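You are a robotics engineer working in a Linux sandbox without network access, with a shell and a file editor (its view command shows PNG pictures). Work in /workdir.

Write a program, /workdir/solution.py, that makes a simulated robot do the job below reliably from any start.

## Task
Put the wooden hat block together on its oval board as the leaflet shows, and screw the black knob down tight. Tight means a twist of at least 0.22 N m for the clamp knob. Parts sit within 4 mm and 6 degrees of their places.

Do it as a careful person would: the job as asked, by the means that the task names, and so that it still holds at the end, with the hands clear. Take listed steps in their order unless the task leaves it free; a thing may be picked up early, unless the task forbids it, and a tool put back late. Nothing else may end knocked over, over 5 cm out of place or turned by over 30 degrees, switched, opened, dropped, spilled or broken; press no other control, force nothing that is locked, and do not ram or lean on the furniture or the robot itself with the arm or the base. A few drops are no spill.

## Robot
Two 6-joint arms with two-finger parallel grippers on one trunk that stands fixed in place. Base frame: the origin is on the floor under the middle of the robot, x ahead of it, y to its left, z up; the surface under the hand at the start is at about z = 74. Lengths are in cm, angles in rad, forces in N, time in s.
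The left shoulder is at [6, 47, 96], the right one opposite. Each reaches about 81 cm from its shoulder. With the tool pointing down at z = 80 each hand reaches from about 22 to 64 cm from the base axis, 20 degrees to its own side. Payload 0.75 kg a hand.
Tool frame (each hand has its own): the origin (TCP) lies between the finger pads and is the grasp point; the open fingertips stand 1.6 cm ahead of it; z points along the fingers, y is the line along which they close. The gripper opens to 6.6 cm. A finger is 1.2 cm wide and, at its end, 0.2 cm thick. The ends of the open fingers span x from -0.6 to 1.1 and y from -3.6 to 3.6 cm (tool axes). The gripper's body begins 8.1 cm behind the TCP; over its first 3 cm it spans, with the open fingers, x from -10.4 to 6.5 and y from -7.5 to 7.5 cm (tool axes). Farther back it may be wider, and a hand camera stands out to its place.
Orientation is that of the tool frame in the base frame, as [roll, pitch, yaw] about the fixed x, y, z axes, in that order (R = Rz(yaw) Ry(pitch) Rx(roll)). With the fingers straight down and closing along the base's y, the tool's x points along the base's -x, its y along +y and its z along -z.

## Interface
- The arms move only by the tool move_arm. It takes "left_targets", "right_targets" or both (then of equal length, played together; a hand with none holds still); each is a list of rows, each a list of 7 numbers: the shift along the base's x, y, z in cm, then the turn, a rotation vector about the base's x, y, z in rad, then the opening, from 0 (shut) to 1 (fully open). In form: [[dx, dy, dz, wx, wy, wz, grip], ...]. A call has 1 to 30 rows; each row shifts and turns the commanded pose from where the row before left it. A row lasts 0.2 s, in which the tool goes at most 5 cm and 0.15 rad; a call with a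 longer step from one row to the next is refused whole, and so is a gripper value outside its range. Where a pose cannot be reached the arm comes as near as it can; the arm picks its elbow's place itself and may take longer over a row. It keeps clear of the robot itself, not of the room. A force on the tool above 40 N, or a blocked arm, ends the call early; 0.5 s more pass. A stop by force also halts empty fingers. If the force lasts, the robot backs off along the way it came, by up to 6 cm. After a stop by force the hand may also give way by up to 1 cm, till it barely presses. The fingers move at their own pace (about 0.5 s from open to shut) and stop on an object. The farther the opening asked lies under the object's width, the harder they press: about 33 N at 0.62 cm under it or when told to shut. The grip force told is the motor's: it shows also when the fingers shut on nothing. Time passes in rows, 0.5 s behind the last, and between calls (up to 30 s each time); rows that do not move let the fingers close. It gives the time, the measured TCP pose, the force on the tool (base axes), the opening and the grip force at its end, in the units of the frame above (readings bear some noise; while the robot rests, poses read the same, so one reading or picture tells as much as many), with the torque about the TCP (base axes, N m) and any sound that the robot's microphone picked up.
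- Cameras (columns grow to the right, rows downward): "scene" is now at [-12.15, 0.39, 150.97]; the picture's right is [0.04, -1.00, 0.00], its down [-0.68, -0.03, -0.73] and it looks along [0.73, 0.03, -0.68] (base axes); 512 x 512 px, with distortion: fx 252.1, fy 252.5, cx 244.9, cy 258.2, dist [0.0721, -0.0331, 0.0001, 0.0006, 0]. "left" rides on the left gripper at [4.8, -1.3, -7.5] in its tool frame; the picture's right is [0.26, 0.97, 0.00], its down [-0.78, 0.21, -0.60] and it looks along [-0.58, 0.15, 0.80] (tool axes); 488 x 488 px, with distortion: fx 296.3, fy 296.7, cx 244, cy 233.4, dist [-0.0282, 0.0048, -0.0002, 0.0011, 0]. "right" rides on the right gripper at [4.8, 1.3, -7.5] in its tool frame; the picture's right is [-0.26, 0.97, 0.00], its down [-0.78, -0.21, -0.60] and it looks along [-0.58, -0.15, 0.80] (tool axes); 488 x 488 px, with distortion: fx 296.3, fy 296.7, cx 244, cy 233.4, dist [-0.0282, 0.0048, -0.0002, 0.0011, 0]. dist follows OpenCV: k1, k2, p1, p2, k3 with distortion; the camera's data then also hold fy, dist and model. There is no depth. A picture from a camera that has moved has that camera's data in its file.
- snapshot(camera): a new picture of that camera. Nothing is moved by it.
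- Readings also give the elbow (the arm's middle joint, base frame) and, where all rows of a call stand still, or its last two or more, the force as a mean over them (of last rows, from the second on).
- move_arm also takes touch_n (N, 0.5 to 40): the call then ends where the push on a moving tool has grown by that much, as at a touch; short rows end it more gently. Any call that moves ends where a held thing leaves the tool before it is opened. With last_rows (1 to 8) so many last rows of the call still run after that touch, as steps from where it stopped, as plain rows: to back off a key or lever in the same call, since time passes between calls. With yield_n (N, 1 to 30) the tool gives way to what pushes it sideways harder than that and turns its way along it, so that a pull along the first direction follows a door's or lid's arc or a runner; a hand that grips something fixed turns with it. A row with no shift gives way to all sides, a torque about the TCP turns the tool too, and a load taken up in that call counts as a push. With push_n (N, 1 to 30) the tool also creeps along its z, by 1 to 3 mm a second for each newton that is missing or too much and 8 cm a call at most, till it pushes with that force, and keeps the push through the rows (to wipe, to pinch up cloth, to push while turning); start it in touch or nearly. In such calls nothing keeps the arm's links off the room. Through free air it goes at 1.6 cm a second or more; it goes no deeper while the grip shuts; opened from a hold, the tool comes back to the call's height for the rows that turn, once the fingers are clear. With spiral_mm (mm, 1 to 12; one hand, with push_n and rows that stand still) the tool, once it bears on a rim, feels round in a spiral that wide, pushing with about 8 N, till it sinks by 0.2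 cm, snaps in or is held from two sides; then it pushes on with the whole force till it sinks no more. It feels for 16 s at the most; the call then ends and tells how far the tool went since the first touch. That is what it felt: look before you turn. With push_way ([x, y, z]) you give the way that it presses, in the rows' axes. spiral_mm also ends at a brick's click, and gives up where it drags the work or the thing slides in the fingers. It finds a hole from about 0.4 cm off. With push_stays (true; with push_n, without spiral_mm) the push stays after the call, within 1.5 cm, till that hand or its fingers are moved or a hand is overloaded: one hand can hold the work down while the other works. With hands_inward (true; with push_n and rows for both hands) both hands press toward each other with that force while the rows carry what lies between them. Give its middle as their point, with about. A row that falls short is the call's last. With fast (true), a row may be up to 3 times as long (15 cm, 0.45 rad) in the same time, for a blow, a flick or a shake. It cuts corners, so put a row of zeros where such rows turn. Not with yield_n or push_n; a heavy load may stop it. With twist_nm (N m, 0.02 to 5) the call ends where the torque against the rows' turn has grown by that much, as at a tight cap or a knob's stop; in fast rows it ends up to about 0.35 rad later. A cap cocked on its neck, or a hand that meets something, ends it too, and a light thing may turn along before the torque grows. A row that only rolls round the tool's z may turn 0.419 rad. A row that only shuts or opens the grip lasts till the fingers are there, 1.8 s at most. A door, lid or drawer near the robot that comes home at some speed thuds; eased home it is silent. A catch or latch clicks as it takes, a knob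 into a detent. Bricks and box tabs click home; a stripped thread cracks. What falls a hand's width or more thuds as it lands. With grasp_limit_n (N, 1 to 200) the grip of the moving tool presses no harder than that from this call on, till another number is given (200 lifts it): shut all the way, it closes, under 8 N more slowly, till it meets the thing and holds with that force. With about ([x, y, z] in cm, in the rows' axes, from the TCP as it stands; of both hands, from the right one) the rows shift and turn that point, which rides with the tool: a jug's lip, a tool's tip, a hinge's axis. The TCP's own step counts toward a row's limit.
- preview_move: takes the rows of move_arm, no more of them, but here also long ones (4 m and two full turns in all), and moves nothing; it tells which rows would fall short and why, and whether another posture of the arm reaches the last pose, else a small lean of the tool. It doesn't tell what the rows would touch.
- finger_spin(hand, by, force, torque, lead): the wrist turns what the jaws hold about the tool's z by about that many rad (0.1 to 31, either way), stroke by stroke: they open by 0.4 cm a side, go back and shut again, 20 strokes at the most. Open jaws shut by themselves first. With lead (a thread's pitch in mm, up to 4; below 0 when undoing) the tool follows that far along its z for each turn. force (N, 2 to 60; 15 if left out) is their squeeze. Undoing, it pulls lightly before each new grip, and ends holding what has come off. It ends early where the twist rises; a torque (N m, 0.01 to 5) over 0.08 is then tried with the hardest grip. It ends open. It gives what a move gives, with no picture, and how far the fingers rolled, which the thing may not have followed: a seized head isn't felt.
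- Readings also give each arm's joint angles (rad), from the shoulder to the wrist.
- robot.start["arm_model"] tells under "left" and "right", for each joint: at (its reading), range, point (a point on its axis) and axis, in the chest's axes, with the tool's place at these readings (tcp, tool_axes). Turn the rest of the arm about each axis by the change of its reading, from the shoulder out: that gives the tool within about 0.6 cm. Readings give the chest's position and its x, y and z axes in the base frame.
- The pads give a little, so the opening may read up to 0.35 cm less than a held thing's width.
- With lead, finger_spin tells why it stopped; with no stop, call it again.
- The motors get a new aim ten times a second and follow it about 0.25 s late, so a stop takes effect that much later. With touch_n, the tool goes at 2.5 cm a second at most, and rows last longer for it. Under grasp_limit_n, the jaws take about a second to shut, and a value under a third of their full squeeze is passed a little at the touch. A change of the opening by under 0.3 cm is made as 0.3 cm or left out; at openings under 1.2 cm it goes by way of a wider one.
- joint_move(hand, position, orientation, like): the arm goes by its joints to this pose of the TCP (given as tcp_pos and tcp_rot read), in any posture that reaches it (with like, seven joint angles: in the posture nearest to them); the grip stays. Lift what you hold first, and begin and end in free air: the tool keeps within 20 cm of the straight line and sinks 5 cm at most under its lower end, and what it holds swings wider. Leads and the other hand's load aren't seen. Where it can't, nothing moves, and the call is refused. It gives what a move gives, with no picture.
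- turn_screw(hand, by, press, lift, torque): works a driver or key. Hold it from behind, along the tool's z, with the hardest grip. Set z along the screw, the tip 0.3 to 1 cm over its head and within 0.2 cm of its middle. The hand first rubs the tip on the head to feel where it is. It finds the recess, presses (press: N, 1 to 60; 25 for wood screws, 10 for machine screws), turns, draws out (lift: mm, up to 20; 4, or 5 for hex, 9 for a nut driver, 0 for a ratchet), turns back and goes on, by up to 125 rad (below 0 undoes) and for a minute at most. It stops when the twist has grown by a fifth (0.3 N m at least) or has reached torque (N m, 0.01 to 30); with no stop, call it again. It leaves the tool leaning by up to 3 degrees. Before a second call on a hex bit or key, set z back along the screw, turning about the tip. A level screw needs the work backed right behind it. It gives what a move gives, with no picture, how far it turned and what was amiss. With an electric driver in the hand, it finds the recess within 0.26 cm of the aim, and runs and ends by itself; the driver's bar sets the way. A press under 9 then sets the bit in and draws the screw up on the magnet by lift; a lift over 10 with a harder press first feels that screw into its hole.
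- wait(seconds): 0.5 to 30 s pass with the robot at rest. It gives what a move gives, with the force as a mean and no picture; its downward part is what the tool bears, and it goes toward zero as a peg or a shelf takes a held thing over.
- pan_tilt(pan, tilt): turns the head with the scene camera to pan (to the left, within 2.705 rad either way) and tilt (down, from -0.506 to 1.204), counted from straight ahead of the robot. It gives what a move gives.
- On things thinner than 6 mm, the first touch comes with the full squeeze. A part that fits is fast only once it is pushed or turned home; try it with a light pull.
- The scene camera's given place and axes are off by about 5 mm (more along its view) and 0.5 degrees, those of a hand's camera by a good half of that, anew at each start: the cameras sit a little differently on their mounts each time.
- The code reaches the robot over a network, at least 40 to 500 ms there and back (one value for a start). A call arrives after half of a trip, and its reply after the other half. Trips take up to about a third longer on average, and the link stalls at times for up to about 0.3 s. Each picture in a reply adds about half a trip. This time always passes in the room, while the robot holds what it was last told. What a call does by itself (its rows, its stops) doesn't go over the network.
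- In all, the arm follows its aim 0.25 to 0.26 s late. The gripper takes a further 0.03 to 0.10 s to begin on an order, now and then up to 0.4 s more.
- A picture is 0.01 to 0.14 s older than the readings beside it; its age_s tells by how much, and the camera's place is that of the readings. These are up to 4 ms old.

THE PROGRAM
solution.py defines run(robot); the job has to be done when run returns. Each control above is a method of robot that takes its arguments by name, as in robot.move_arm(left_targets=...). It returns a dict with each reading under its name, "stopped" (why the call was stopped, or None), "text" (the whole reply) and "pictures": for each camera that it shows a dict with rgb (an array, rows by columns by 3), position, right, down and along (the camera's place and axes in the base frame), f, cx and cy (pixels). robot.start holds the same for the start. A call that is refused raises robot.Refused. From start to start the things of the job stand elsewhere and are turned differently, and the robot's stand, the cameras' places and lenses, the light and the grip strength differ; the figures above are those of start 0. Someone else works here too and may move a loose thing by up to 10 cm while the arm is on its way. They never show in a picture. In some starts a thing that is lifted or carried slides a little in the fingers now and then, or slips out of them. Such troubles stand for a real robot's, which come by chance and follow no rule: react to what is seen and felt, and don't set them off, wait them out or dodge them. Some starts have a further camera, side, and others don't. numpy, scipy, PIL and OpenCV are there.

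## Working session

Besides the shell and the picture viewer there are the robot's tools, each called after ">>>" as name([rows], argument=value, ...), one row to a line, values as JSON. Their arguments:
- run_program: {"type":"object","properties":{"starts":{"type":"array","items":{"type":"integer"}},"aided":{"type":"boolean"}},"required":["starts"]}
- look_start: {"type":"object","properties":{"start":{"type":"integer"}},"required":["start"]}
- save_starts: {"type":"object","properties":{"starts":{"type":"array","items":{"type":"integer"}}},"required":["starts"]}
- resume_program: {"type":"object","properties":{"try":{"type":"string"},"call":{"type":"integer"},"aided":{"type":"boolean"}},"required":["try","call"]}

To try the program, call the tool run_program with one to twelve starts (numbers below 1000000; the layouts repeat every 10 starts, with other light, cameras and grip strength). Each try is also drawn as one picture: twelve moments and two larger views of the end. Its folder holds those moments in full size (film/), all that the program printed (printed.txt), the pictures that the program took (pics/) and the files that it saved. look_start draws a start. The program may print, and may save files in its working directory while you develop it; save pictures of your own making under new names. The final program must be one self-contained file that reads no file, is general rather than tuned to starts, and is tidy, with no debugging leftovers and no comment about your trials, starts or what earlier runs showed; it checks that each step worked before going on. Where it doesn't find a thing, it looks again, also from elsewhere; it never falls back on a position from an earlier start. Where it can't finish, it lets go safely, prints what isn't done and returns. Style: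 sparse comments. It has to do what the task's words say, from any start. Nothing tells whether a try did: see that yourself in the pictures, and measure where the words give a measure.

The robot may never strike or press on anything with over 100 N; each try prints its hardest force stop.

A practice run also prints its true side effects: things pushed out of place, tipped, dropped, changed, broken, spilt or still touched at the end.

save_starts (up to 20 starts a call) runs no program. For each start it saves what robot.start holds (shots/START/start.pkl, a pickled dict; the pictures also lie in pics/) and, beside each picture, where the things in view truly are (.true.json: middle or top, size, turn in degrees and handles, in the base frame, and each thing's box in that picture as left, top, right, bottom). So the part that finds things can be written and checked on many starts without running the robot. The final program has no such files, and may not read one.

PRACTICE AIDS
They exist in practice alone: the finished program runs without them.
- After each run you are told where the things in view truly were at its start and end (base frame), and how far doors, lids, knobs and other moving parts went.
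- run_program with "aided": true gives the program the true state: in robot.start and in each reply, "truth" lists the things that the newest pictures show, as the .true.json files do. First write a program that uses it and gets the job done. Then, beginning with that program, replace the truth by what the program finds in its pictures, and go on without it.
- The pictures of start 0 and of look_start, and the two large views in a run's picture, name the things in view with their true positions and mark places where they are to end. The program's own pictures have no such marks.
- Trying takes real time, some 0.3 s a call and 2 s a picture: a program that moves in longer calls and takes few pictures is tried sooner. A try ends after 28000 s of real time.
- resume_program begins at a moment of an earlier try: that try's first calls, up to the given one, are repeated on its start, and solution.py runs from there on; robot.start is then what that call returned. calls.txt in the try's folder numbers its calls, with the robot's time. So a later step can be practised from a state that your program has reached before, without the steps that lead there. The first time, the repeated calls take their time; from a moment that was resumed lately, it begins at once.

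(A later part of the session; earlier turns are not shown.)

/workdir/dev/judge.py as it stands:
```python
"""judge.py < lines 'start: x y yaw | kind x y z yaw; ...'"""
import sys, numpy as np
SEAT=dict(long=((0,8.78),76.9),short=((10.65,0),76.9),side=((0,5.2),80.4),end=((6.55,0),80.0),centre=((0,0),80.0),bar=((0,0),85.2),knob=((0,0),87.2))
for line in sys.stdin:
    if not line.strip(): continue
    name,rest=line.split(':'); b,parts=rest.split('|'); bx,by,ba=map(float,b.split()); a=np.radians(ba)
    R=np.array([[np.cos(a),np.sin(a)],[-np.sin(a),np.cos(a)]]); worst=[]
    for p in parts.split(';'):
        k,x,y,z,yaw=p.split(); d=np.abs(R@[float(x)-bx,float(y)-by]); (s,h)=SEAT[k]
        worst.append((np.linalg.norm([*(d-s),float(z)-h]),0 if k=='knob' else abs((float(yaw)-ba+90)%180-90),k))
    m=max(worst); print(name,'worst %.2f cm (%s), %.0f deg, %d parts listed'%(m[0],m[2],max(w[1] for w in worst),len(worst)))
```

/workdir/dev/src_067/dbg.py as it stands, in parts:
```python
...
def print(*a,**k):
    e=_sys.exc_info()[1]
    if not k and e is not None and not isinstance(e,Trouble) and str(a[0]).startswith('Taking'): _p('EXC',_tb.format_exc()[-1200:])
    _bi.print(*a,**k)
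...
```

>>> run_program(starts=[50,53,55,56,58,59,60,61,62,63,64,67])

```text
start 50: the program ran to its end; ended at 1550 s after 751 calls; force stops 0; side effects: none; picture: runs/067_start50/film.png
truly, at the start (base frame, cm): block board middle [46.6, 10.0, 80.8], turned 170.0 degrees; long brim piece middle [31.6, 38.8, 75.1], turned -90.0 degrees; long brim piece middle [31.0, -21.0, 75.1], turned -87.0 degrees; short brim piece middle [43.1, 38.8, 75.1], turned -174.0 degrees; short brim piece middle [41.2, -19.4, 75.1], turned -177.0 degrees; crown side piece middle [62.1, 47.4, 78.6], turned -94.0 degrees; crown side piece middle [51.6, -20.9, 78.6], turned -75.0 degrees; crown end piece middle [53.5, 31.6, 78.2], turned -132.0 degrees; crown end piece middle [62.4, -12.1, 78.2], turned -25.0 degrees; centre block middle [41.4, -41.5, 78.2], turned 80.0 degrees; dark crease bar middle [49.3, 59.5, 75.0], turned -165.0 degrees; clamp knob middle [44.9, 51.2, 75.0], turned 27.0 degrees
truly, at the end (base frame, cm): block board middle [46.6, 10.0, 80.8], turned 170.0 degrees; long brim piece middle [48.1, 18.6, 76.9], turned 170.0 degrees; long brim piece middle [45.1, 1.3, 76.9], turned -10.0 degrees; short brim piece middle [36.1, 11.8, 76.9], turned 170.0 degrees; short brim piece middle [57.2, 8.1, 76.9], turned -10.0 degrees; crown side piece middle [47.4, 15.1, 80.4], turned 170.0 degrees; crown side piece middle [45.8, 4.8, 80.4], turned -10.0 degrees; crown end piece middle [40.2, 11.0, 80.0], turned 171.0 degrees; crown end piece middle [53.1, 8.7, 80.0], turned -10.0 degrees; dark crease bar middle [46.7, 9.9, 85.2], turned -10.0 degrees; clamp knob middle [46.6, 10.0, 87.2], turned 85.0 degrees
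Taking it up afresh: the left arm does not reach.
Taking it up afresh: the crease bar sits oddly in the fingers.
The hat block is together, and the knob resisted 0.64 N m.

start 53: the program ran to its end; ended at 1433 s after 756 calls; force stops 0; side effects: none; picture: runs/067_start53/film.png
truly, at the start (base frame, cm): block board middle [48.7, 4.5, 80.8], turned -91.0 degrees; long brim piece middle [35.3, 40.2, 75.1], turned -88.0 degrees; long brim piece middle [34.3, -28.3, 75.1], turned 99.0 degrees; short brim piece middle [44.9, 32.4, 75.1], turned -179.0 degrees; short brim piece middle [45.6, -21.0, 75.1], turned 176.0 degrees; crown side piece middle [62.9, 34.7, 78.6], turned -79.0 degrees; crown side piece middle [65.3, -30.6, 78.6], turned -150.0 degrees; crown end piece middle [69.5, 20.8, 78.2], turned -83.0 degrees; crown end piece middle [53.7, -17.8, 78.2], turned -90.0 degrees; centre block middle [54.1, -42.8, 78.2], turned 164.0 degrees; dark crease bar middle [53.5, 32.8, 75.0], turned -92.0 degrees; clamp knob middle [43.9, 48.1, 75.0], turned 77.0 degrees
truly, at the end (base frame, cm): block board middle [48.8, 4.5, 80.8], turned -91.0 degrees; long brim piece middle [57.5, 4.3, 76.9], turned 89.0 degrees; long brim piece middle [40.0, 4.7, 76.9], turned -92.0 degrees; short brim piece middle [49.0, 15.2, 76.9], turned 89.0 degrees; short brim piece middle [48.5, -6.2, 76.9], turned -91.0 degrees; crown side piece middle [54.0, 4.2, 80.4], turned 88.0 degrees; crown side piece middle [43.6, 4.6, 80.4], turned -92.0 degrees; crown end piece middle [48.9, 11.1, 80.0], turned 88.0 degrees; crown end piece middle [48.5, -2.2, 80.0], turned -92.0 degrees; dark crease bar middle [48.8, 4.5, 85.2], turned 88.0 degrees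; clamp knob middle [48.8, 4.5, 87.2], turned -150.0 degrees
Taking it up afresh: the crown end piece slid in the fingers.
The hat block is together, and the knob resisted 0.47 N m.

start 55: the program ran to its end; ended at 1460 s after 751 calls; force stops 0; side effects: none; picture: runs/067_start55/film.png
truly, at the start (base frame, cm): block board middle [49.6, 6.3, 80.8], turned -88.0 degrees; long brim piece middle [33.6, 38.5, 75.1], turned 93.0 degrees; long brim piece middle [34.6, -29.3, 75.1], turned 89.0 degrees; short brim piece middle [43.5, 34.0, 75.1], turned 2.0 degrees; short brim piece middle [45.1, -24.7, 75.1], turned -179.0 degrees; crown side piece middle [64.7, 53.0, 78.6], turned 73.0 degrees; crown side piece middle [59.7, -19.2, 78.6], turned 37.0 degrees; crown end piece middle [66.0, 33.8, 78.2], turned -110.0 degrees; crown end piece middle [69.2, 6.1, 78.2], turned 29.0 degrees; centre block middle [60.8, -36.3, 78.2], turned 25.0 degrees; dark crease bar middle [55.9, 34.3, 75.0], turned -68.0 degrees; clamp knob middle [47.8, 51.1, 75.0], turned 83.0 degrees
truly, at the end (base frame, cm): block board middle [49.5, 6.4, 80.8], turned -88.0 degrees; long brim piece middle [58.3, 6.7, 76.9], turned 92.0 degrees; long brim piece middle [40.7, 6.1, 76.9], turned -88.0 degrees; short brim piece middle [49.1, 17.1, 76.9], turned 92.0 degrees; short brim piece middle [49.8, -4.3, 76.9], turned -88.0 degrees; crown side piece middle [44.3, 6.2, 80.4], turned -87.0 degrees; crown side piece middle [54.8, 6.6, 80.4], turned 92.0 degrees; crown end piece middle [49.4, 13.0, 80.0], turned 92.0 degrees; crown end piece middle [49.7, -0.1, 80.0], turned -88.0 degrees; centre block middle [49.4, 6.4, 80.0], turned 92.0 degrees; dark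 crease bar middle [49.6, 6.5, 85.2], turned 93.0 degrees; clamp knob middle [49.5, 6.4, 87.2], turned 152.0 degrees
The hat block is together, and the knob resisted 0.53 N m.

start 56: the program ran to its end; ended at 1230 s after 594 calls; force stops 0; side effects: none; picture: runs/067_start56/film.png
truly, at the start (base frame, cm): block board middle [44.5, 7.6, 80.8], turned -91.0 degrees; long brim piece middle [29.4, 41.7, 75.1], turned -87.0 degrees; long brim piece middle [31.1, -24.5, 75.1], turned -98.0 degrees; short brim piece middle [39.3, 32.7, 75.1], turned -177.0 degrees; short brim piece middle [50.1, -18.7, 75.1], turned 47.0 degrees; crown side piece middle [59.4, 46.2, 78.6], turned -98.0 degrees; crown side piece middle [67.8, -24.9, 78.6], turned -104.0 degrees; crown end piece middle [41.8, 51.7, 78.2], turned 93.0 degrees; crown end piece middle [63.7, 10.8, 78.2], turned -123.0 degrees; centre block middle [46.8, -37.2, 78.2], turned 55.0 degrees; dark crease bar middle [49.3, 40.4, 75.0], turned -104.0 degrees; clamp knob middle [51.7, 27.4, 75.0], turned -144.0 degrees
truly, at the end (base frame, cm): block board middle [44.4, 7.6, 80.8], turned -91.0 degrees; long brim piece middle [53.2, 7.4, 76.9], turned 89.0 degrees; long brim piece middle [35.6, 7.8, 76.9], turned -91.0 degrees; short brim piece middle [44.6, 18.3, 76.9], turned 89.0 degrees; short brim piece middle [44.1, -3.1, 76.9], turned -91.0 degrees; crown side piece middle [49.6, 7.5, 80.4], turned 90.0 degrees; crown side piece middle [39.2, 7.6, 80.4], turned -91.0 degrees; crown end piece middle [44.2, 1.0, 80.0], turned -90.0 degrees; crown end piece middle [44.5, 14.1, 80.0], turned 89.0 degrees; dark crease bar middle [44.4, 7.6, 85.2], turned 89.0 degrees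; clamp knob middle [44.4, 7.6, 87.2], turned -15.0 degrees
The hat block is together, and the knob resisted 0.63 N m.

start 58: the program ran to its end; ended at 1230 s after 622 calls; force stops 2, the hardest at 40 N; side effects: none; picture: runs/067_start58/film.png
truly, at the start (base frame, cm): block board middle [42.3, 15.1, 80.8], turned -91.0 degrees; long brim piece middle [30.6, 44.7, 75.1], turned -86.0 degrees; long brim piece middle [31.3, -15.1, 75.1], turned -100.0 degrees; short brim piece middle [40.9, 41.7, 75.1], turned -177.0 degrees; short brim piece middle [51.4, -8.0, 75.1], turned 99.0 degrees; crown side piece middle [61.6, 48.1, 78.6], turned 96.0 degrees; crown side piece middle [55.4, -23.1, 78.6], turned -98.0 degrees; crown end piece middle [61.9, 25.4, 78.2], turned -63.0 degrees; crown end piece middle [75.8, -22.8, 78.2], turned -170.0 degrees; centre block middle [44.7, -27.7, 78.2], turned 56.0 degrees; dark crease bar middle [52.6, 48.4, 75.0], turned -92.0 degrees; clamp knob middle [39.5, 63.9, 75.0], turned -178.0 degrees
truly, at the end (base frame, cm): block board middle [42.3, 15.1, 80.8], turned -91.0 degrees; long brim piece middle [51.1, 15.0, 76.9], turned 89.0 degrees; long brim piece middle [33.6, 15.2, 76.9], turned -91.0 degrees; short brim piece middle [42.2, 4.5, 76.9], turned -90.0 degrees; short brim piece middle [42.4, 25.8, 76.9], turned 89.0 degrees; crown side piece middle [47.6, 15.1, 80.4], turned 90.0 degrees; crown side piece middle [37.1, 15.1, 80.4], turned -91.0 degrees; crown end piece middle [42.3, 21.8, 80.0], turned 90.0 degrees; crown end piece middle [42.3, 8.7, 80.0], turned -91.0 degrees; dark crease bar middle [42.3, 15.2, 85.2], turned -90.0 degrees; clamp knob middle [42.3,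 15.1, 87.2], turned 161.0 degrees
The hat block is together, and the knob resisted 0.40 N m.

start 59: the program ran to its end; ended at 1475 s after 763 calls; force stops 0; side effects: none; picture: runs/067_start59/film.png
truly, at the start (base frame, cm): block board middle [50.5, 15.0, 80.8], turned -90.0 degrees; long brim piece middle [44.9, 60.0, 75.1], turned 167.0 degrees; long brim piece middle [35.6, -21.0, 75.1], turned -97.0 degrees; short brim piece middle [43.8, 40.6, 75.1], turned 178.0 degrees; short brim piece middle [49.5, -28.7, 75.1], turned 167.0 degrees; crown side piece middle [63.6, 49.2, 78.6], turned -105.0 degrees; crown side piece middle [68.2, -27.1, 78.6], turned -160.0 degrees; crown end piece middle [69.7, 32.1, 78.2], turned 10.0 degrees; crown end piece middle [65.4, -5.4, 78.2], turned -59.0 degrees; centre block middle [49.4, -9.3, 78.2], turned 81.0 degrees; dark crease bar middle [53.6, 42.8, 75.0], turned -88.0 degrees; clamp knob middle [32.5, 33.4, 75.0], turned 170.0 degrees; leaflet middle [84.6, 13.1, 87.3], turned -88.0 degrees
truly, at the end (base frame, cm): block board middle [50.5, 15.0, 80.8], turned -90.0 degrees; long brim piece middle [41.7, 15.1, 76.9], turned -90.0 degrees; long brim piece middle [59.3, 15.1, 76.9], turned 90.0 degrees; short brim piece middle [50.4, 4.3, 76.9], turned -90.0 degrees; short brim piece middle [50.4, 25.7, 76.9], turned 90.0 degrees; crown side piece middle [55.7, 15.2, 80.4], turned 91.0 degrees; crown side piece middle [45.2, 15.0, 80.4], turned -90.0 degrees; crown end piece middle [50.4, 21.7, 80.0], turned 90.0 degrees; crown end piece middle [50.5, 8.3, 80.0], turned -89.0 degrees; dark crease bar middle [50.5, 15.0, 85.2], turned -90.0 degrees; clamp knob middle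 [50.5, 15.0, 87.2], turned -90.0 degrees
Taking it up afresh: the short brim piece sits oddly in the fingers.
The hat block is together, and the knob resisted 0.44 N m.

start 60: the program ran to its end; ended at 1382 s after 713 calls; force stops 0; side effects: none; picture: runs/067_start60/film.png
truly, at the start (base frame, cm): block board middle [46.6, 10.0, 80.8], turned 170.0 degrees; long brim piece middle [31.6, 38.8, 75.1], turned -90.0 degrees; long brim piece middle [31.0, -21.0, 75.1], turned -87.0 degrees; short brim piece middle [43.1, 38.8, 75.1], turned -174.0 degrees; short brim piece middle [41.2, -19.4, 75.1], turned -177.0 degrees; crown side piece middle [62.1, 47.4, 78.6], turned -94.0 degrees; crown side piece middle [51.6, -20.9, 78.6], turned -75.0 degrees; crown end piece middle [53.5, 31.6, 78.2], turned -132.0 degrees; crown end piece middle [62.4, -12.1, 78.2], turned -25.0 degrees; centre block middle [41.4, -41.5, 78.2], turned 80.0 degrees; dark crease bar middle [49.3, 59.5, 75.0], turned -165.0 degrees; clamp knob middle [44.9, 51.2, 75.0], turned 27.0 degrees
truly, at the end (base frame, cm): block board middle [46.6, 10.0, 80.8], turned 170.0 degrees; long brim piece middle [48.1, 18.6, 76.9], turned 170.0 degrees; long brim piece middle [45.2, 1.3, 76.9], turned -10.0 degrees; short brim piece middle [36.1, 11.8, 76.9], turned 170.0 degrees; short brim piece middle [57.1, 8.1, 76.9], turned -10.0 degrees; crown side piece middle [47.5, 15.1, 80.4], turned 170.0 degrees; crown side piece middle [45.8, 4.9, 80.4], turned -11.0 degrees; crown end piece middle [40.1, 11.3, 80.0], turned 170.0 degrees; crown end piece middle [53.0, 8.6, 80.0], turned -10.0 degrees; dark crease bar middle [46.7, 9.9, 85.2], turned 170.0 degrees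; clamp knob middle [46.6, 10.0, 87.2], turned 87.0 degrees
The hat block is together, and the knob resisted 0.71 N m.

start 61: the program ran to its end; ended at 1297 s after 670 calls; force stops 0; side effects: none; picture: runs/067_start61/film.png
truly, at the start (base frame, cm): block board middle [45.5, 0.0, 80.8], turned -90.0 degrees; long brim piece middle [31.7, 31.0, 75.1], turned -87.0 degrees; long brim piece middle [31.3, -34.4, 75.1], turned -94.0 degrees; short brim piece middle [42.6, 27.8, 75.1], turned -170.0 degrees; short brim piece middle [43.4, -26.9, 75.1], turned -155.0 degrees; crown side piece middle [60.8, 36.3, 78.6], turned -85.0 degrees; crown side piece middle [73.2, -27.6, 78.6], turned 7.0 degrees; crown end piece middle [64.4, 10.4, 78.2], turned -104.0 degrees; crown end piece middle [57.5, -21.4, 78.2], turned -68.0 degrees; centre block middle [58.1, -32.6, 78.2], turned 152.0 degrees; dark crease bar middle [56.6, 21.3, 75.0], turned 2.0 degrees; clamp knob middle [50.8, 35.7, 75.0], turned -86.0 degrees
truly, at the end (base frame, cm): block board middle [45.5, 0.0, 80.8], turned -90.0 degrees; long brim piece middle [36.7, 0.1, 76.9], turned -89.0 degrees; long brim piece middle [54.2, 0.0, 76.9], turned 90.0 degrees; short brim piece middle [45.5, 10.7, 76.9], turned 90.0 degrees; short brim piece middle [45.6, -10.7, 76.9], turned -90.0 degrees; crown side piece middle [40.3, 0.1, 80.4], turned -90.0 degrees; crown side piece middle [50.7, 0.0, 80.4], turned 90.0 degrees; crown end piece middle [45.6, 6.6, 80.0], turned 90.0 degrees; crown end piece middle [45.6, -6.6, 80.0], turned -90.0 degrees; centre block middle [45.4, 0.0, 80.0], turned -89.0 degrees; dark crease bar middle [45.5, 0.0, 85.2], turned -90.0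 degrees; clamp knob middle [45.5, 0.0, 87.2], turned -25.0 degrees
The hat block is together, and the knob resisted 0.66 N m.

start 62: the program ran to its end; ended at 1407 s after 759 calls; force stops 0; side effects: none; picture: runs/067_start62/film.png
truly, at the start (base frame, cm): block board middle [42.1, 6.5, 80.8], turned -177.0 degrees; long brim piece middle [30.0, 37.1, 75.1], turned -87.0 degrees; long brim piece middle [30.7, -24.6, 75.1], turned -87.0 degrees; short brim piece middle [41.6, 31.3, 75.1], turned 173.0 degrees; short brim piece middle [41.8, -21.8, 75.1], turned 176.0 degrees; crown side piece middle [57.0, 46.8, 78.6], turned 2.0 degrees; crown side piece middle [51.7, -27.1, 78.6], turned 94.0 degrees; crown end piece middle [54.1, 27.5, 78.2], turned -19.0 degrees; crown end piece middle [70.7, -25.9, 78.2], turned 12.0 degrees; centre block middle [45.2, -44.8, 78.2], turned -38.0 degrees; dark crease bar middle [54.3, 36.6, 75.0], turned 5.0 degrees; clamp knob middle [35.4, 53.5, 75.0], turned 75.0 degrees
truly, at the end (base frame, cm): block board middle [42.2, 6.5, 80.8], turned -177.0 degrees; long brim piece middle [41.6, 15.3, 76.9], turned -177.0 degrees; long brim piece middle [42.7, -2.3, 76.9], turned 3.0 degrees; short brim piece middle [52.9, 7.0, 76.9], turned 3.0 degrees; short brim piece middle [31.5, 5.9, 76.9], turned -177.0 degrees; crown side piece middle [41.9, 11.7, 80.4], turned -177.0 degrees; crown side piece middle [42.3, 1.3, 80.4], turned 2.0 degrees; crown end piece middle [48.9, 6.7, 80.0], turned 2.0 degrees; crown end piece middle [35.6, 6.3, 80.0], turned -178.0 degrees; centre block middle [42.2, 6.5, 80.0], turned -178.0 degrees; dark crease bar middle [42.2, 6.4, 85.2], turned 3.0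 degrees; clamp knob middle [42.2, 6.5, 87.2], turned -119.0 degrees
Taking it up afresh: the short brim piece does not go in.
Taking it up afresh: the right arm does not reach.
The hat block is together, and the knob resisted 0.51 N m.

start 63: the program ran to its end; ended at 1561 s after 791 calls; force stops 1, the hardest at 40 N; side effects: none; picture: runs/067_start63/film.png
truly, at the start (base frame, cm): block board middle [48.7, 4.5, 80.8], turned -91.0 degrees; long brim piece middle [35.3, 40.2, 75.1], turned -88.0 degrees; long brim piece middle [34.3, -28.3, 75.1], turned 99.0 degrees; short brim piece middle [44.9, 32.4, 75.1], turned -179.0 degrees; short brim piece middle [45.6, -21.0, 75.1], turned 176.0 degrees; crown side piece middle [62.9, 34.7, 78.6], turned -79.0 degrees; crown side piece middle [65.3, -30.6, 78.6], turned -150.0 degrees; crown end piece middle [69.5, 20.8, 78.2], turned -83.0 degrees; crown end piece middle [53.7, -17.8, 78.2], turned -90.0 degrees; centre block middle [54.1, -42.8, 78.2], turned 164.0 degrees; dark crease bar middle [53.5, 32.8, 75.0], turned -92.0 degrees; clamp knob middle [43.9, 48.1, 75.0], turned 77.0 degrees
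truly, at the end (base frame, cm): block board middle [48.6, 4.4, 80.8], turned -90.0 degrees; long brim piece middle [57.4, 4.2, 76.9], turned 89.0 degrees; long brim piece middle [39.8, 4.4, 76.9], turned -91.0 degrees; short brim piece middle [48.6, 15.1, 76.9], turned 90.0 degrees; short brim piece middle [48.5, -6.3, 76.9], turned -91.0 degrees; crown side piece middle [53.8, 4.3, 80.4], turned 90.0 degrees; crown side piece middle [43.4, 4.4, 80.4], turned -90.0 degrees; crown end piece middle [48.5, 11.0, 80.0], turned 90.0 degrees; crown end piece middle [48.8, -2.1, 80.0], turned -90.0 degrees; centre block middle [48.5, 4.4, 80.0], turned -91.0 degrees; dark crease bar middle [48.6, 4.3, 85.2], turned 90.0 degrees; clamp knob middle [48.6, 4.4, 87.2], turned -138.0 degrees
Taking it up afresh: the long brim piece does not go in.
The hat block is together, and the knob resisted 0.49 N m.

start 64: the program ran to its end; ended at 1289 s after 670 calls; force stops 0; side effects: none; picture: runs/067_start64/film.png
truly, at the start (base frame, cm): block board middle [45.5, 0.0, 80.8], turned -90.0 degrees; long brim piece middle [31.5, 30.1, 75.1], turned -79.0 degrees; long brim piece middle [30.7, -33.7, 75.1], turned -92.0 degrees; short brim piece middle [48.3, 49.8, 75.1], turned -9.0 degrees; short brim piece middle [45.2, -25.1, 75.1], turned -180.0 degrees; crown side piece middle [59.3, 34.1, 78.6], turned -106.0 degrees; crown side piece middle [61.4, -39.1, 78.6], turned 95.0 degrees; crown end piece middle [58.4, 19.4, 78.2], turned -79.0 degrees; crown end piece middle [59.3, -20.7, 78.2], turned -103.0 degrees; centre block middle [34.6, -50.4, 78.2], turned -20.0 degrees; dark crease bar middle [46.0, 24.2, 75.0], turned -129.0 degrees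; clamp knob middle [42.4, 35.6, 75.0], turned -167.0 degrees; leaflet middle [76.3, -5.0, 87.3], turned -96.0 degrees
truly, at the end (base frame, cm): block board middle [38.9, 3.1, 80.8], turned -95.0 degrees; long brim piece middle [47.7, 2.4, 76.9], turned 85.0 degrees; long brim piece middle [30.1, 3.8, 76.9], turned -95.0 degrees; short brim piece middle [39.8, 13.7, 76.9], turned 85.0 degrees; short brim piece middle [38.0, -7.6, 76.9], turned -95.0 degrees; crown side piece middle [33.7, 3.5, 80.4], turned -94.0 degrees; crown side piece middle [44.1, 2.6, 80.4], turned 85.0 degrees; crown end piece middle [39.4, 9.7, 80.0], turned 85.0 degrees; crown end piece middle [38.3, -3.5, 80.0], turned -95.0 degrees; centre block middle [38.8, 3.0, 80.0], turned -94.0 degrees; dark crease bar middle [38.9, 3.1, 85.2], turned 85.0 degrees; clamp knob middle [38.9, 3.1, 87.2], turned 18.0 degrees
Taking it up afresh: the left hand's camera does not see the board.
Taking it up afresh: the board has been moved.
Taking it up afresh: the right hand's camera does not see the board.
Not done: a centre block is not in its place.

start 67: the program ran to its end; ended at 1479 s after 738 calls; force stops 1, the hardest at 40 N; side effects: none; picture: runs/067_start67/film.png
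truly, at the start (base frame, cm): block board middle [48.0, -3.2, 80.8], turned 177.0 degrees; long brim piece middle [29.9, 35.5, 75.1], turned -89.0 degrees; long brim piece middle [31.6, -31.3, 75.1], turned -90.0 degrees; short brim piece middle [39.5, 25.2, 75.1], turned -179.0 degrees; short brim piece middle [56.4, -48.9, 75.1], turned -163.0 degrees; crown side piece middle [59.0, 32.4, 78.6], turned -92.0 degrees; crown side piece middle [68.3, -31.0, 78.6], turned 177.0 degrees; crown end piece middle [53.8, 16.7, 78.2], turned -124.0 degrees; crown end piece middle [42.9, -23.3, 78.2], turned 93.0 degrees; centre block middle [44.4, -40.9, 78.2], turned -130.0 degrees; dark crease bar middle [48.6, 28.5, 75.0], turned -89.0 degrees; clamp knob middle [48.7, 47.4, 75.0], turned 45.0 degrees
truly, at the end (base frame, cm): block board middle [48.4, -3.0, 80.8], turned 177.0 degrees; long brim piece middle [48.8, 5.8, 76.9], turned 177.0 degrees; long brim piece middle [47.9, -11.7, 76.9], turned -3.0 degrees; short brim piece middle [37.7, -2.3, 76.9], turned 177.0 degrees; short brim piece middle [59.0, -3.5, 76.9], turned -3.0 degrees; crown side piece middle [48.1, -8.2, 80.4], turned -4.0 degrees; crown side piece middle [48.7, 2.2, 80.4], turned 177.0 degrees; crown end piece middle [41.8, -2.6, 80.0], turned 177.0 degrees; crown end piece middle [55.0, -3.3, 80.0], turned -4.0 degrees; dark crease bar middle [48.4, -3.0, 85.2], turned 177.0 degrees; clamp knob middle [48.4, -3.0, 87.2], turned 119.0 degrees
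Taking it up afresh: the crease bar left the fingers.
The hat block is together, and the knob resisted 0.49 N m.
```

```bash
cd /workdir/dev; md5sum ../solution.py final_067.py; python judge.py <<'EOF'
50: 46.6 10.0 170 | long 48.1 18.6 76.9 170; long 45.1 1.3 76.9 -10; short 36.1 11.8 76.9 170; short 57.2 8.1 76.9 -10; side 47.4 15.1 80.4 170; side 45.8 4.8 80.4 -10; end 40.2 11.0 80.0 171; end 53.1 8.7 80.0 -10; bar 46.7 9.9 85.2 -10; knob 46.6 10.0 87.2 85
53: 48.8 4.5 -91 | long 57.5 4.3 76.9 89; long 40.0 4.7 76.9 -92; short 49.0 15.2 76.9 89; short 48.5 -6.2 76.9 -91; side 54.0 4.2 80.4 88; side 43.6 4.6 80.4 -92; end 48.9 11.1 80.0 88; end 48.5 -2.2 80.0 -92; bar 48.8 4.5 85.2 88; knob 48.8 4.5 87.2 -150
55: 49.5 6.4 -88 | long 58.3 6.7 76.9 92; long 40.7 6.1 76.9 -88; short 49.1 17.1 76.9 92; short 49.8 -4.3 76.9 -88; side 44.3 6.2 80.4 -87; side 54.8 6.6 80.4 92; end 49.4 13.0 80.0 92; end 49.7 -0.1 80.0 -88; centre 49.4 6.4 80.0 92; bar 49.6 6.5 85.2 93; knob 49.5 6.4 87.2 152
56: 44.4 7.6 -91 | long 53.2 7.4 76.9 89; long 35.6 7.8 76.9 -91; short 44.6 18.3 76.9 89; short 44.1 -3.1 76.9 -91; side 49.6 7.5 80.4 90; side 39.2 7.6 80.4 -91; end 44.2 1.0 80.0 -90; end 44.5 14.1 80.0 89; bar 44.4 7.6 85.2 89; knob 44.4 7.6 87.2 -15
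58: 42.3 15.1 -91 | long 51.1 15.0 76.9 89; long 33.6 15.2 76.9 -91; short 42.2 4.5 76.9 -90; short 42.4 25.8 76.9 89; side 47.6 15.1 80.4 90; side 37.1 15.1 80.4 -91; end 42.3 21.8 80.0 90; end 42.3 8.7 80.0 -91; bar 42.3 15.2 85.2 -90; knob 42.3 15.1 87.2 161
59: 50.5 15.0 -90 | long 41.7 15.1 76.9 -90; long 59.3 15.1 76.9 90; short 50.4 4.3 76.9 -90; short 50.4 25.7 76.9 90; side 55.7 15.2 80.4 91; side 45.2 15.0 80.4 -90; end 50.4 21.7 80.0 90; end 50.5 8.3 80.0 -89; bar 50.5 15.0 85.2 -90; knob 50.5 15.0 87.2 -90
60: 46.6 10.0 170 | long 48.1 18.6 76.9 170; long 45.2 1.3 76.9 -10; short 36.1 11.8 76.9 170; short 57.1 8.1 76.9 -10; side 47.5 15.1 80.4 170; side 45.8 4.9 80.4 -11; end 40.1 11.3 80.0 170; end 53.0 8.6 80.0 -10; bar 46.7 9.9 85.2 170; knob 46.6 10.0 87.2 87
61: 45.5 0.0 -90 | long 36.7 0.1 76.9 -89; long 54.2 0.0 76.9 90; short 45.5 10.7 76.9 90; short 45.6 -10.7 76.9 -90; side 40.3 0.1 80.4 -90; side 50.7 0.0 80.4 90; end 45.6 6.6 80.0 90; end 45.6 -6.6 80.0 -90; centre 45.4 0.0 80.0 -89; bar 45.5 0.0 85.2 -90; knob 45.5 0.0 87.2 -25
62: 42.2 6.5 -177 | long 41.6 15.3 76.9 -177; long 42.7 -2.3 76.9 3; short 52.9 7.0 76.9 3; short 31.5 5.9 76.9 -177; side 41.9 11.7 80.4 -177; side 42.3 1.3 80.4 2; end 48.9 6.7 80.0 2; end 35.6 6.3 80.0 -178; centre 42.2 6.5 80.0 -178; bar 42.2 6.4 85.2 3; knob 42.2 6.5 87.2 -119
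63: 48.6 4.4 -90 | long 57.4 4.2 76.9 89; long 39.8 4.4 76.9 -91; short 48.6 15.1 76.9 90; short 48.5 -6.3 76.9 -91; side 53.8 4.3 80.4 90; side 43.4 4.4 80.4 -90; end 48.5 11.0 80.0 90; end 48.8 -2.1 80.0 -90; centre 48.5 4.4 80.0 -91; bar 48.6 4.3 85.2 90; knob 48.6 4.4 87.2 -138
64: 38.9 3.1 -95 | long 47.7 2.4 76.9 85; long 30.1 3.8 76.9 -95; short 39.8 13.7 76.9 85; short 38.0 -7.6 76.9 -95; side 33.7 3.5 80.4 -94; side 44.1 2.6 80.4 85; end 39.4 9.7 80.0 85; end 38.3 -3.5 80.0 -95; centre 38.8 3.0 80.0 -94; bar 38.9 3.1 85.2 85; knob 38.9 3.1 87.2 18
67: 48.4 -3.0 177 | long 48.8 5.8 76.9 177; long 47.9 -11.7 76.9 -3; short 37.7 -2.3 76.9 177; short 59.0 -3.5 76.9 -3; side 48.1 -8.2 80.4 -4; side 48.7 2.2 80.4 177; end 41.8 -2.6 80.0 177; end 55.0 -3.3 80.0 -4; bar 48.4 -3.0 85.2 177; knob 48.4 -3.0 87.2 119
EOF
ls ../runs/067_start64 ../runs/067_start64/film; tail -40 ../runs/067_start64/calls.txt | cut -c1-160; cat offl.py | cut -c1-200
```

```text
010b14905427b9db2eb2a6a37cd3aa0b  ../solution.py
010b14905427b9db2eb2a6a37cd3aa0b  final_067.py
50 worst 0.17 cm (end), 1 deg, 10 parts listed
53 worst 0.24 cm (end), 1 deg, 10 parts listed
55 worst 0.14 cm (bar), 1 deg, 11 parts listed
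56 worst 0.13 cm (short), 1 deg, 10 parts listed
58 worst 0.19 cm (end), 1 deg, 10 parts listed
59 worst 0.20 cm (side), 1 deg, 10 parts listed
60 worst 0.27 cm (end), 1 deg, 10 parts listed
61 worst 0.11 cm (end), 1 deg, 11 parts listed
62 worst 0.21 cm (end), 1 deg, 11 parts listed
63 worst 0.21 cm (end), 1 deg, 11 parts listed
64 worst 0.14 cm (centre), 1 deg, 11 parts listed
67 worst 0.16 cm (short), 1 deg, 10 parts listed
../runs/067_start64:
calls.txt
film
film.png
pics
printed.txt
solution.py

../runs/067_start64/film:
00_0s.png
01_52s.png
02_123s.png
03_168s.png
04_264s.png
05_392s.png
06_556s.png
07_666s.png
08_801s.png
09_885s.png
10_1150s.png
11_1289s.png
631 1218.4 s move_arm
632 1219.8 s move_arm
633 1221.6 s move_arm
634 1221.7 s snapshot
635 1228.8 s move_arm
636 1229.5 s move_arm
637 1229.7 s snapshot
638 1233.1 s move_arm
639 1234.7 s move_arm
640 1236.1 s move_arm
641 1237.3 s move_arm
642 1238.9 s move_arm
643 1240.3 s move_arm
644 1242.1 s move_arm
645 1242.2 s snapshot
646 1245.6 s move_arm
647 1247.2 s move_arm
648 1248.8 s move_arm
649 1250.0 s move_arm
650 1251.4 s move_arm
651 1252.8 s move_arm
652 1254.6 s move_arm
653 1254.7 s snapshot
654 1258.1 s move_arm
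655 1259.8 s move_arm
656 1261.1 s move_arm
657 1262.3 s move_arm
658 1263.8 s move_arm
659 1265.2 s move_arm
660 1266.9 s move_arm
661 1267.0 s snapshot
662 1271.9 s move_arm
663 1272.0 s snapshot
664 1276.2 s move_arm
665 1276.3 s snapshot
666 1280.5 s move_arm
667 1284.7 s move_arm
668 1284.8 s snapshot
669 1289.2 s move_arm
670 1289.2 s snapshot
from logv import *
def pic(run,tag):
    d=f'/workdir/runs/{run}/pics/{tag}'; p=json.load(open(d+'.json')); p['rgb']=cv2.imread(d+'.png')[...,::-1].copy(); return p
class Fake:
    class Refused(Exception): pass
    def __init__(s,run):
        s.run=run; s.start=pickle.load(open('/workdir/shots/%s/start.pkl'%run.split('start')[1],'rb')); s.next=None
    def snapshot(s,camera): return dict(pictures={camera:pic(s.run,s.next)})
def see(job,tag):
    job.robot.next=tag; return job.look(tag.split('_')[1])
def tags(run): return sorted(f.split('/')[-1][:-4] for f in glob.glob(f'/workdir/runs/{run}/pics/*.png'))
def fm(m): return '(%.2f %.2f %.2f | %.1f %.1f %.1f)'%(*m[:3],*np.degrees(m[3:]))
def width(job,h,w):
    for f,sg in (('finger',1),('thumb',-1)): job.belief.local[f'{f} {h}']=frame(p=(0,sg*w/2,0))
def calibrated(run,scene,left,right):
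    job=Job(Fake(run))
    for h in HANDS: job.belief.joints[h]=backward(h,PARKED[h])
    s=job.scene=see(job,scene); job.find_table(s); job.find_board(s)
    for h,ts in (('left',left),('right',right)):
        for i,t in enumerate(ts):
            s=see(job,f'{t}_{h}')
            if i==0: job.sight_fingers(s,h)
            print(t,job.sight_board(s,1.5 if job.belief.spread('board')[5]>0.2 else 0.24),end=' ')
        job.belief.moved(h,backward(h,PARKED[h]),None)
    print(); return job
def seat(job,*kinds):
    for kind in kinds:
        for k in range(2 if kind in PAIRS else 1):
            n=f'{kind} {k+1}'; job.belief.put(n,job.seat_pose(kind,k),SEATED,'board'); job.seated[n]=k
def shs(sh): return ' '.join('%s:%.2f/%d'%(n.replace(' ',''),*v) for n,v in sh.items())
```

View /workdir/runs/067_start64/film.png

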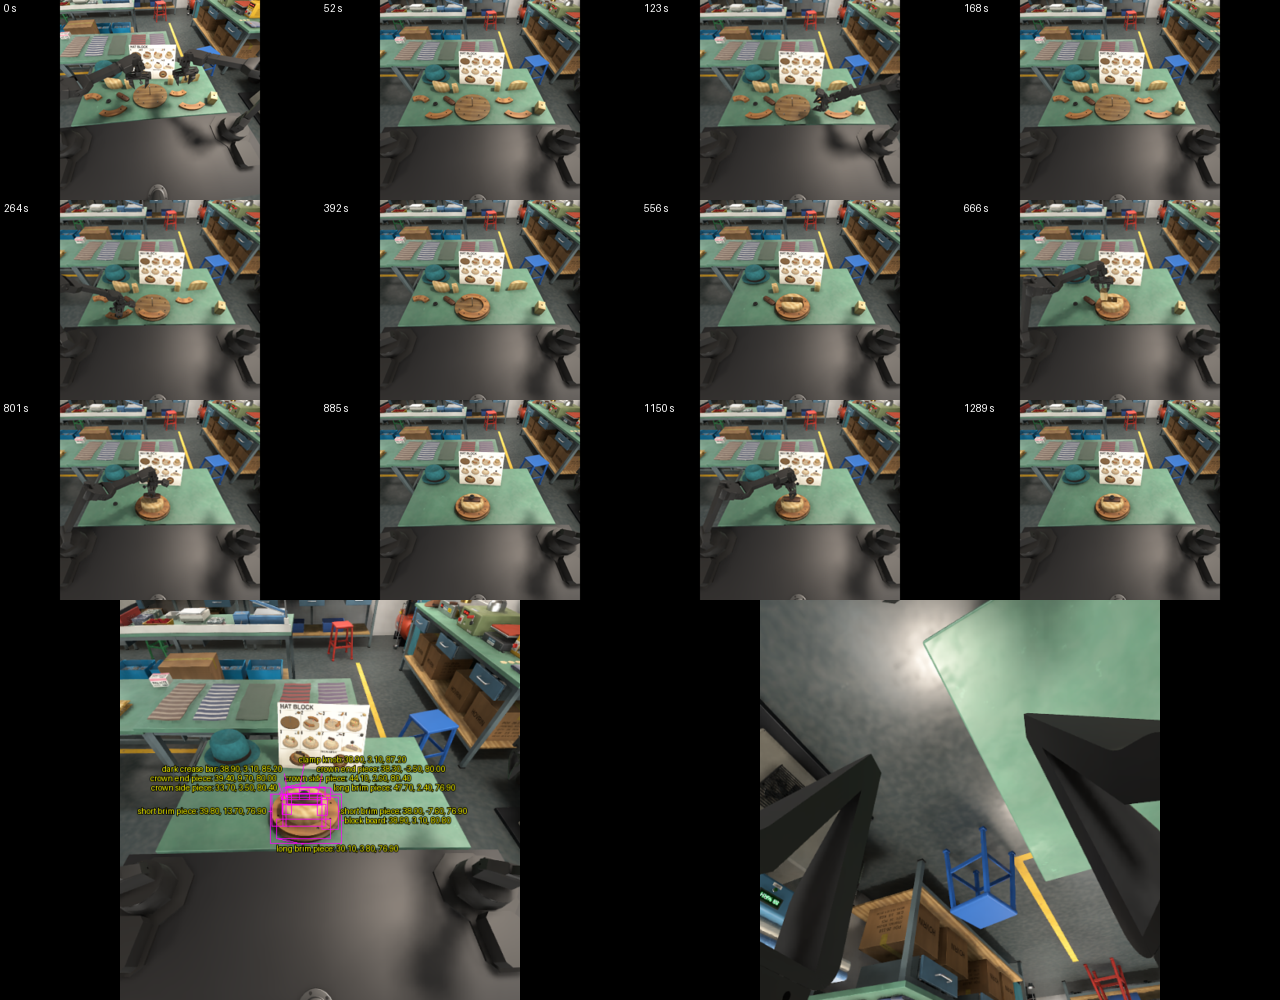

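```bash
cd /workdir; python - <<'EOF'
import cv2,glob,numpy as np,re
starts=[50,53,55,56,58,59,60,61,62,63,64,67]
A=[];B=[]
for s in starts:
    ps=sorted(glob.glob(f'runs/067_start{s}/pics/*.png'),key=lambda p:int(re.findall(r'(\d+)_',p.split('/')[-1])[0]))
    sc=[p for p in ps if 'scene' in p][-1]; hd=[p for p in ps if 'scene' not in p][-1]
    a=cv2.resize(cv2.imread(sc)[130:350,40:480],(440,220)); b=cv2.resize(cv2.imread(hd),(330,330))
    for im in (a,b): cv2.putText(im,str(s),(5,22),0,.8,(0,255,255),2)
    A.append(a);B.append(b)
cv2.imwrite('/tmp/end_scene.png',np.vstack([np.hstack(A[i:i+3]) for i in range(0,12,3)]))
cv2.imwrite('/tmp/end_hand.png',np.vstack([np.hstack(B[i:i+4]) for i in range(0,12,4)]))
ps=sorted(glob.glob('runs/067_start64/pics/*.png'),key=lambda p:int(re.findall(r'(\d+)_',p.split('/')[-1])[0]))
hd=[p for p in ps if 'scene' not in p][-2:]; print(hd)
cv2.imwrite('/tmp/s64.png',np.hstack([cv2.resize(cv2.imread(p),(640,640)) for p in hd]))
EOF
for s in 58 63 67; do echo $s; grep -n -i -E "stop|force" runs/067_start$s/calls.txt | cut -c1-200 | head; done
```

```text
['runs/067_start64/pics/714_left.png', 'runs/067_start64/pics/717_right.png']
58
63
67
```

View /tmp/end_scene.png

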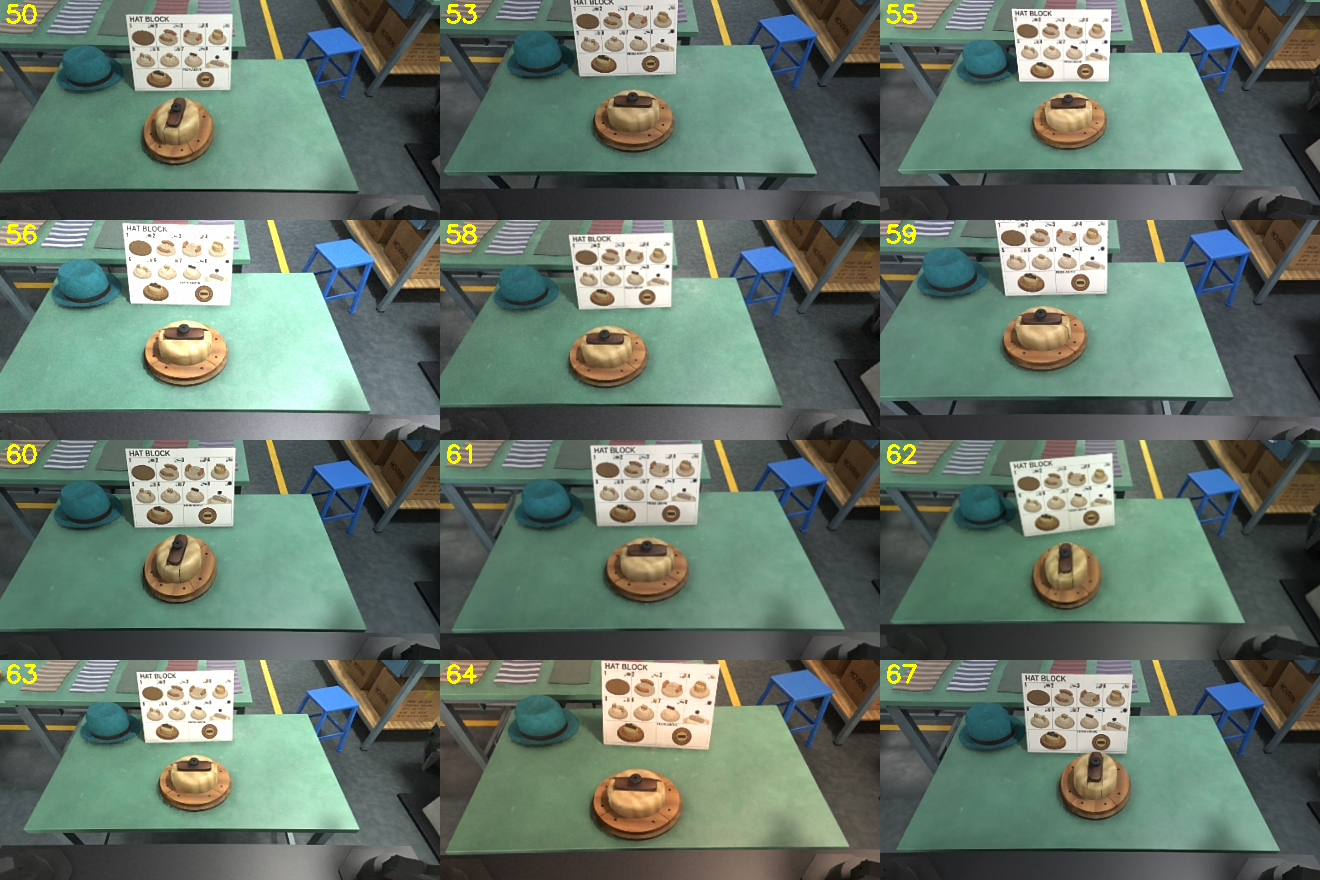

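View /tmp/end_hand.png

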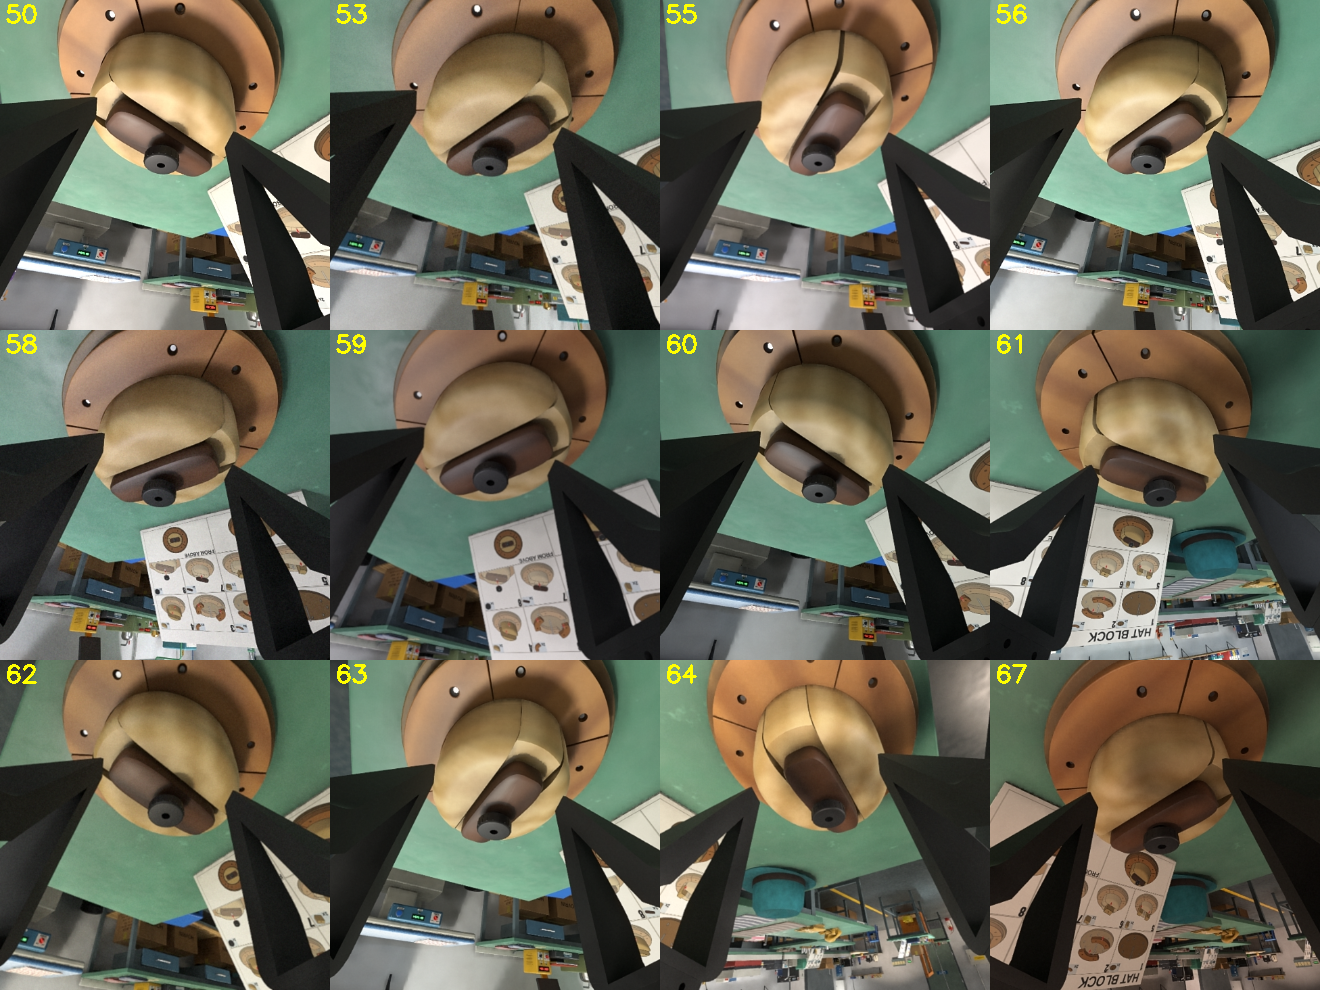

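View /tmp/s64.png

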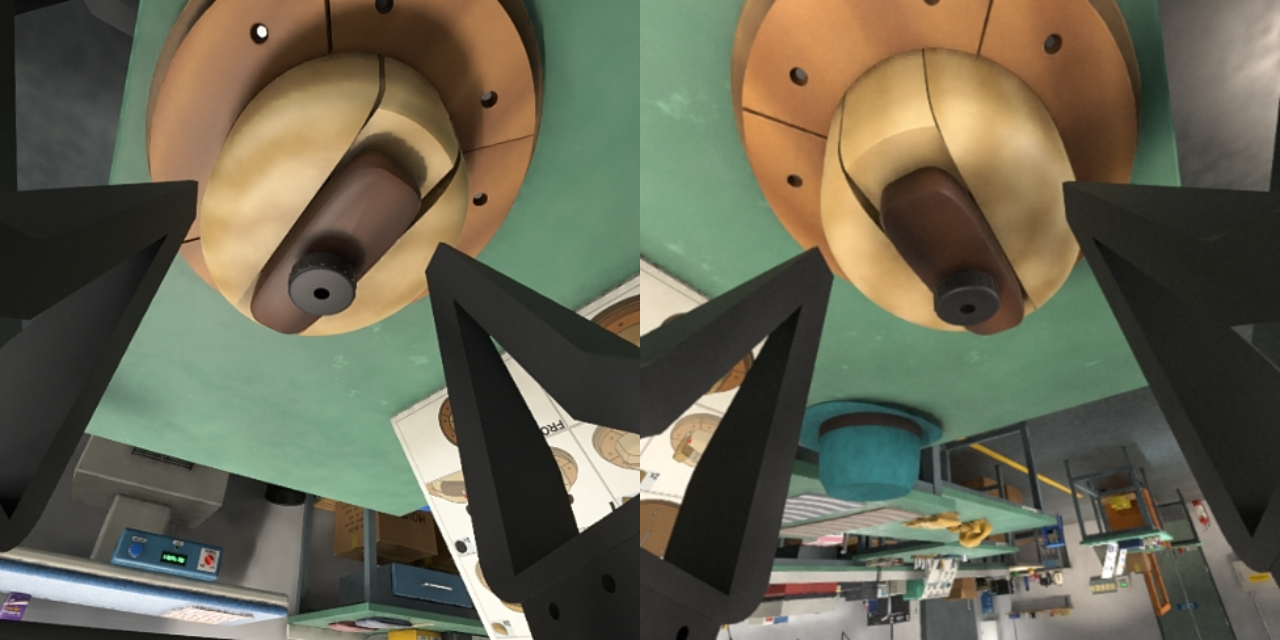

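>>> save_starts(starts=[64])

```text
shots/64: start.pkl, pics/000_scene.true.json, pics/000_right.true.json, pics/000_left.true.json
```

```bash
cd /workdir; for s in 50 53 55 56 58 59 60 61 62 63 64 67; do echo "$s: $(grep joint_move runs/067_start$s/calls.txt | awk '{printf "%s@%s ",$1,$2}')"; done; ls runs/067_start64/pics/*.png | xargs -n1 basename | sed 's/.png//' | tr '\n' ' '; echo; cat runs/067_start64/pics/717_right.json | head -c 700
```

```text
50: 3@6.2 6@12.3 
53: 3@6.9 6@12.2 488@994.4 
55: 3@6.2 6@11.9 
56: 3@7.2 6@13.5 
58: 3@6.0 6@12.3 220@475.0 
59: 3@6.0 6@12.1 
60: 3@6.6 6@12.5 521@1058.7 
61: 3@6.6 6@11.9 
62: 3@6.5 6@11.6 
63: 3@6.6 6@12.2 281@588.2 
64: 3@7.3 6@12.9 58@147.7 
67: 3@6.8 6@12.2 230@497.3 411@863.5 733@1469.6 
000_left 000_right 000_scene 010_scene 013_left 015_left 018_left 021_left 024_scene 028_left 031_left 033_left 037_left 041_left 044_scene 046_right 049_right 051_right 054_scene 056_right 059_right 068_right 071_right 076_scene 078_right 081_right 083_right 085_right 088_scene 089_scene 091_right 095_right 100_right 103_right 108_right 110_right 112_right 116_right 118_right 120_right 125_right 128_right 130_right 132_right 136_right 138_scene 140_left 143_left 149_left 152_left 158_left 163_left 166_left 168_left 170_left 174_left 176_scene 178_right 181_right 188_right 190_right 196_right 199_right 201_right 203_right 207_right 210_right 213_scene 215_left 218_left 223_left 226_left 231_left 235_left 238_left 241_left 244_left 246_scene 248_left 251_left 257_left 261_left 264_left 266_left 269_left 272_left 275_scene 277_right 280_right 286_right 291_right 295_right 297_right 300_right 303_right 305_scene 308_right 311_right 316_right 323_right 325_right 329_right 331_right 333_right 339_right 343_right 346_scene 349_left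 352_left 357_left 361_left 366_left 368_left 370_left 375_left 378_left 380_scene 382_right 385_right 390_right 393_right 397_right 402_right 404_right 408_right 411_right 413_scene 415_left 418_left 423_left 425_left 429_left 433_left 435_left 438_left 441_left 443_scene 445_left 447_scene 449_left 452_left 456_left 458_left 462_left 465_left 468_left 471_left 474_scene 476_left 498_left 521_left 544_left 566_left 590_left 614_left 638_left 646_left 655_left 664_left 673_left 683_left 686_left 694_left 702_left 710_left 712_scene 714_left 717_right 719_scene 
{"position": [31.66, -12.29, 100.43], "right": [-0.8237, 0.5508, 0.1344], "down": [0.4082, 0.4116, 0.8149], "along": [0.3935, 0.7261, -0.5638], "f": 296.3, "cx": 244.0, "cy": 233.4, "fy": 296.7, "dist": [-0.0282, 0.0048, -0.0002, 0.0011, 0], "model": "radial", "age_s": 0.038}
```

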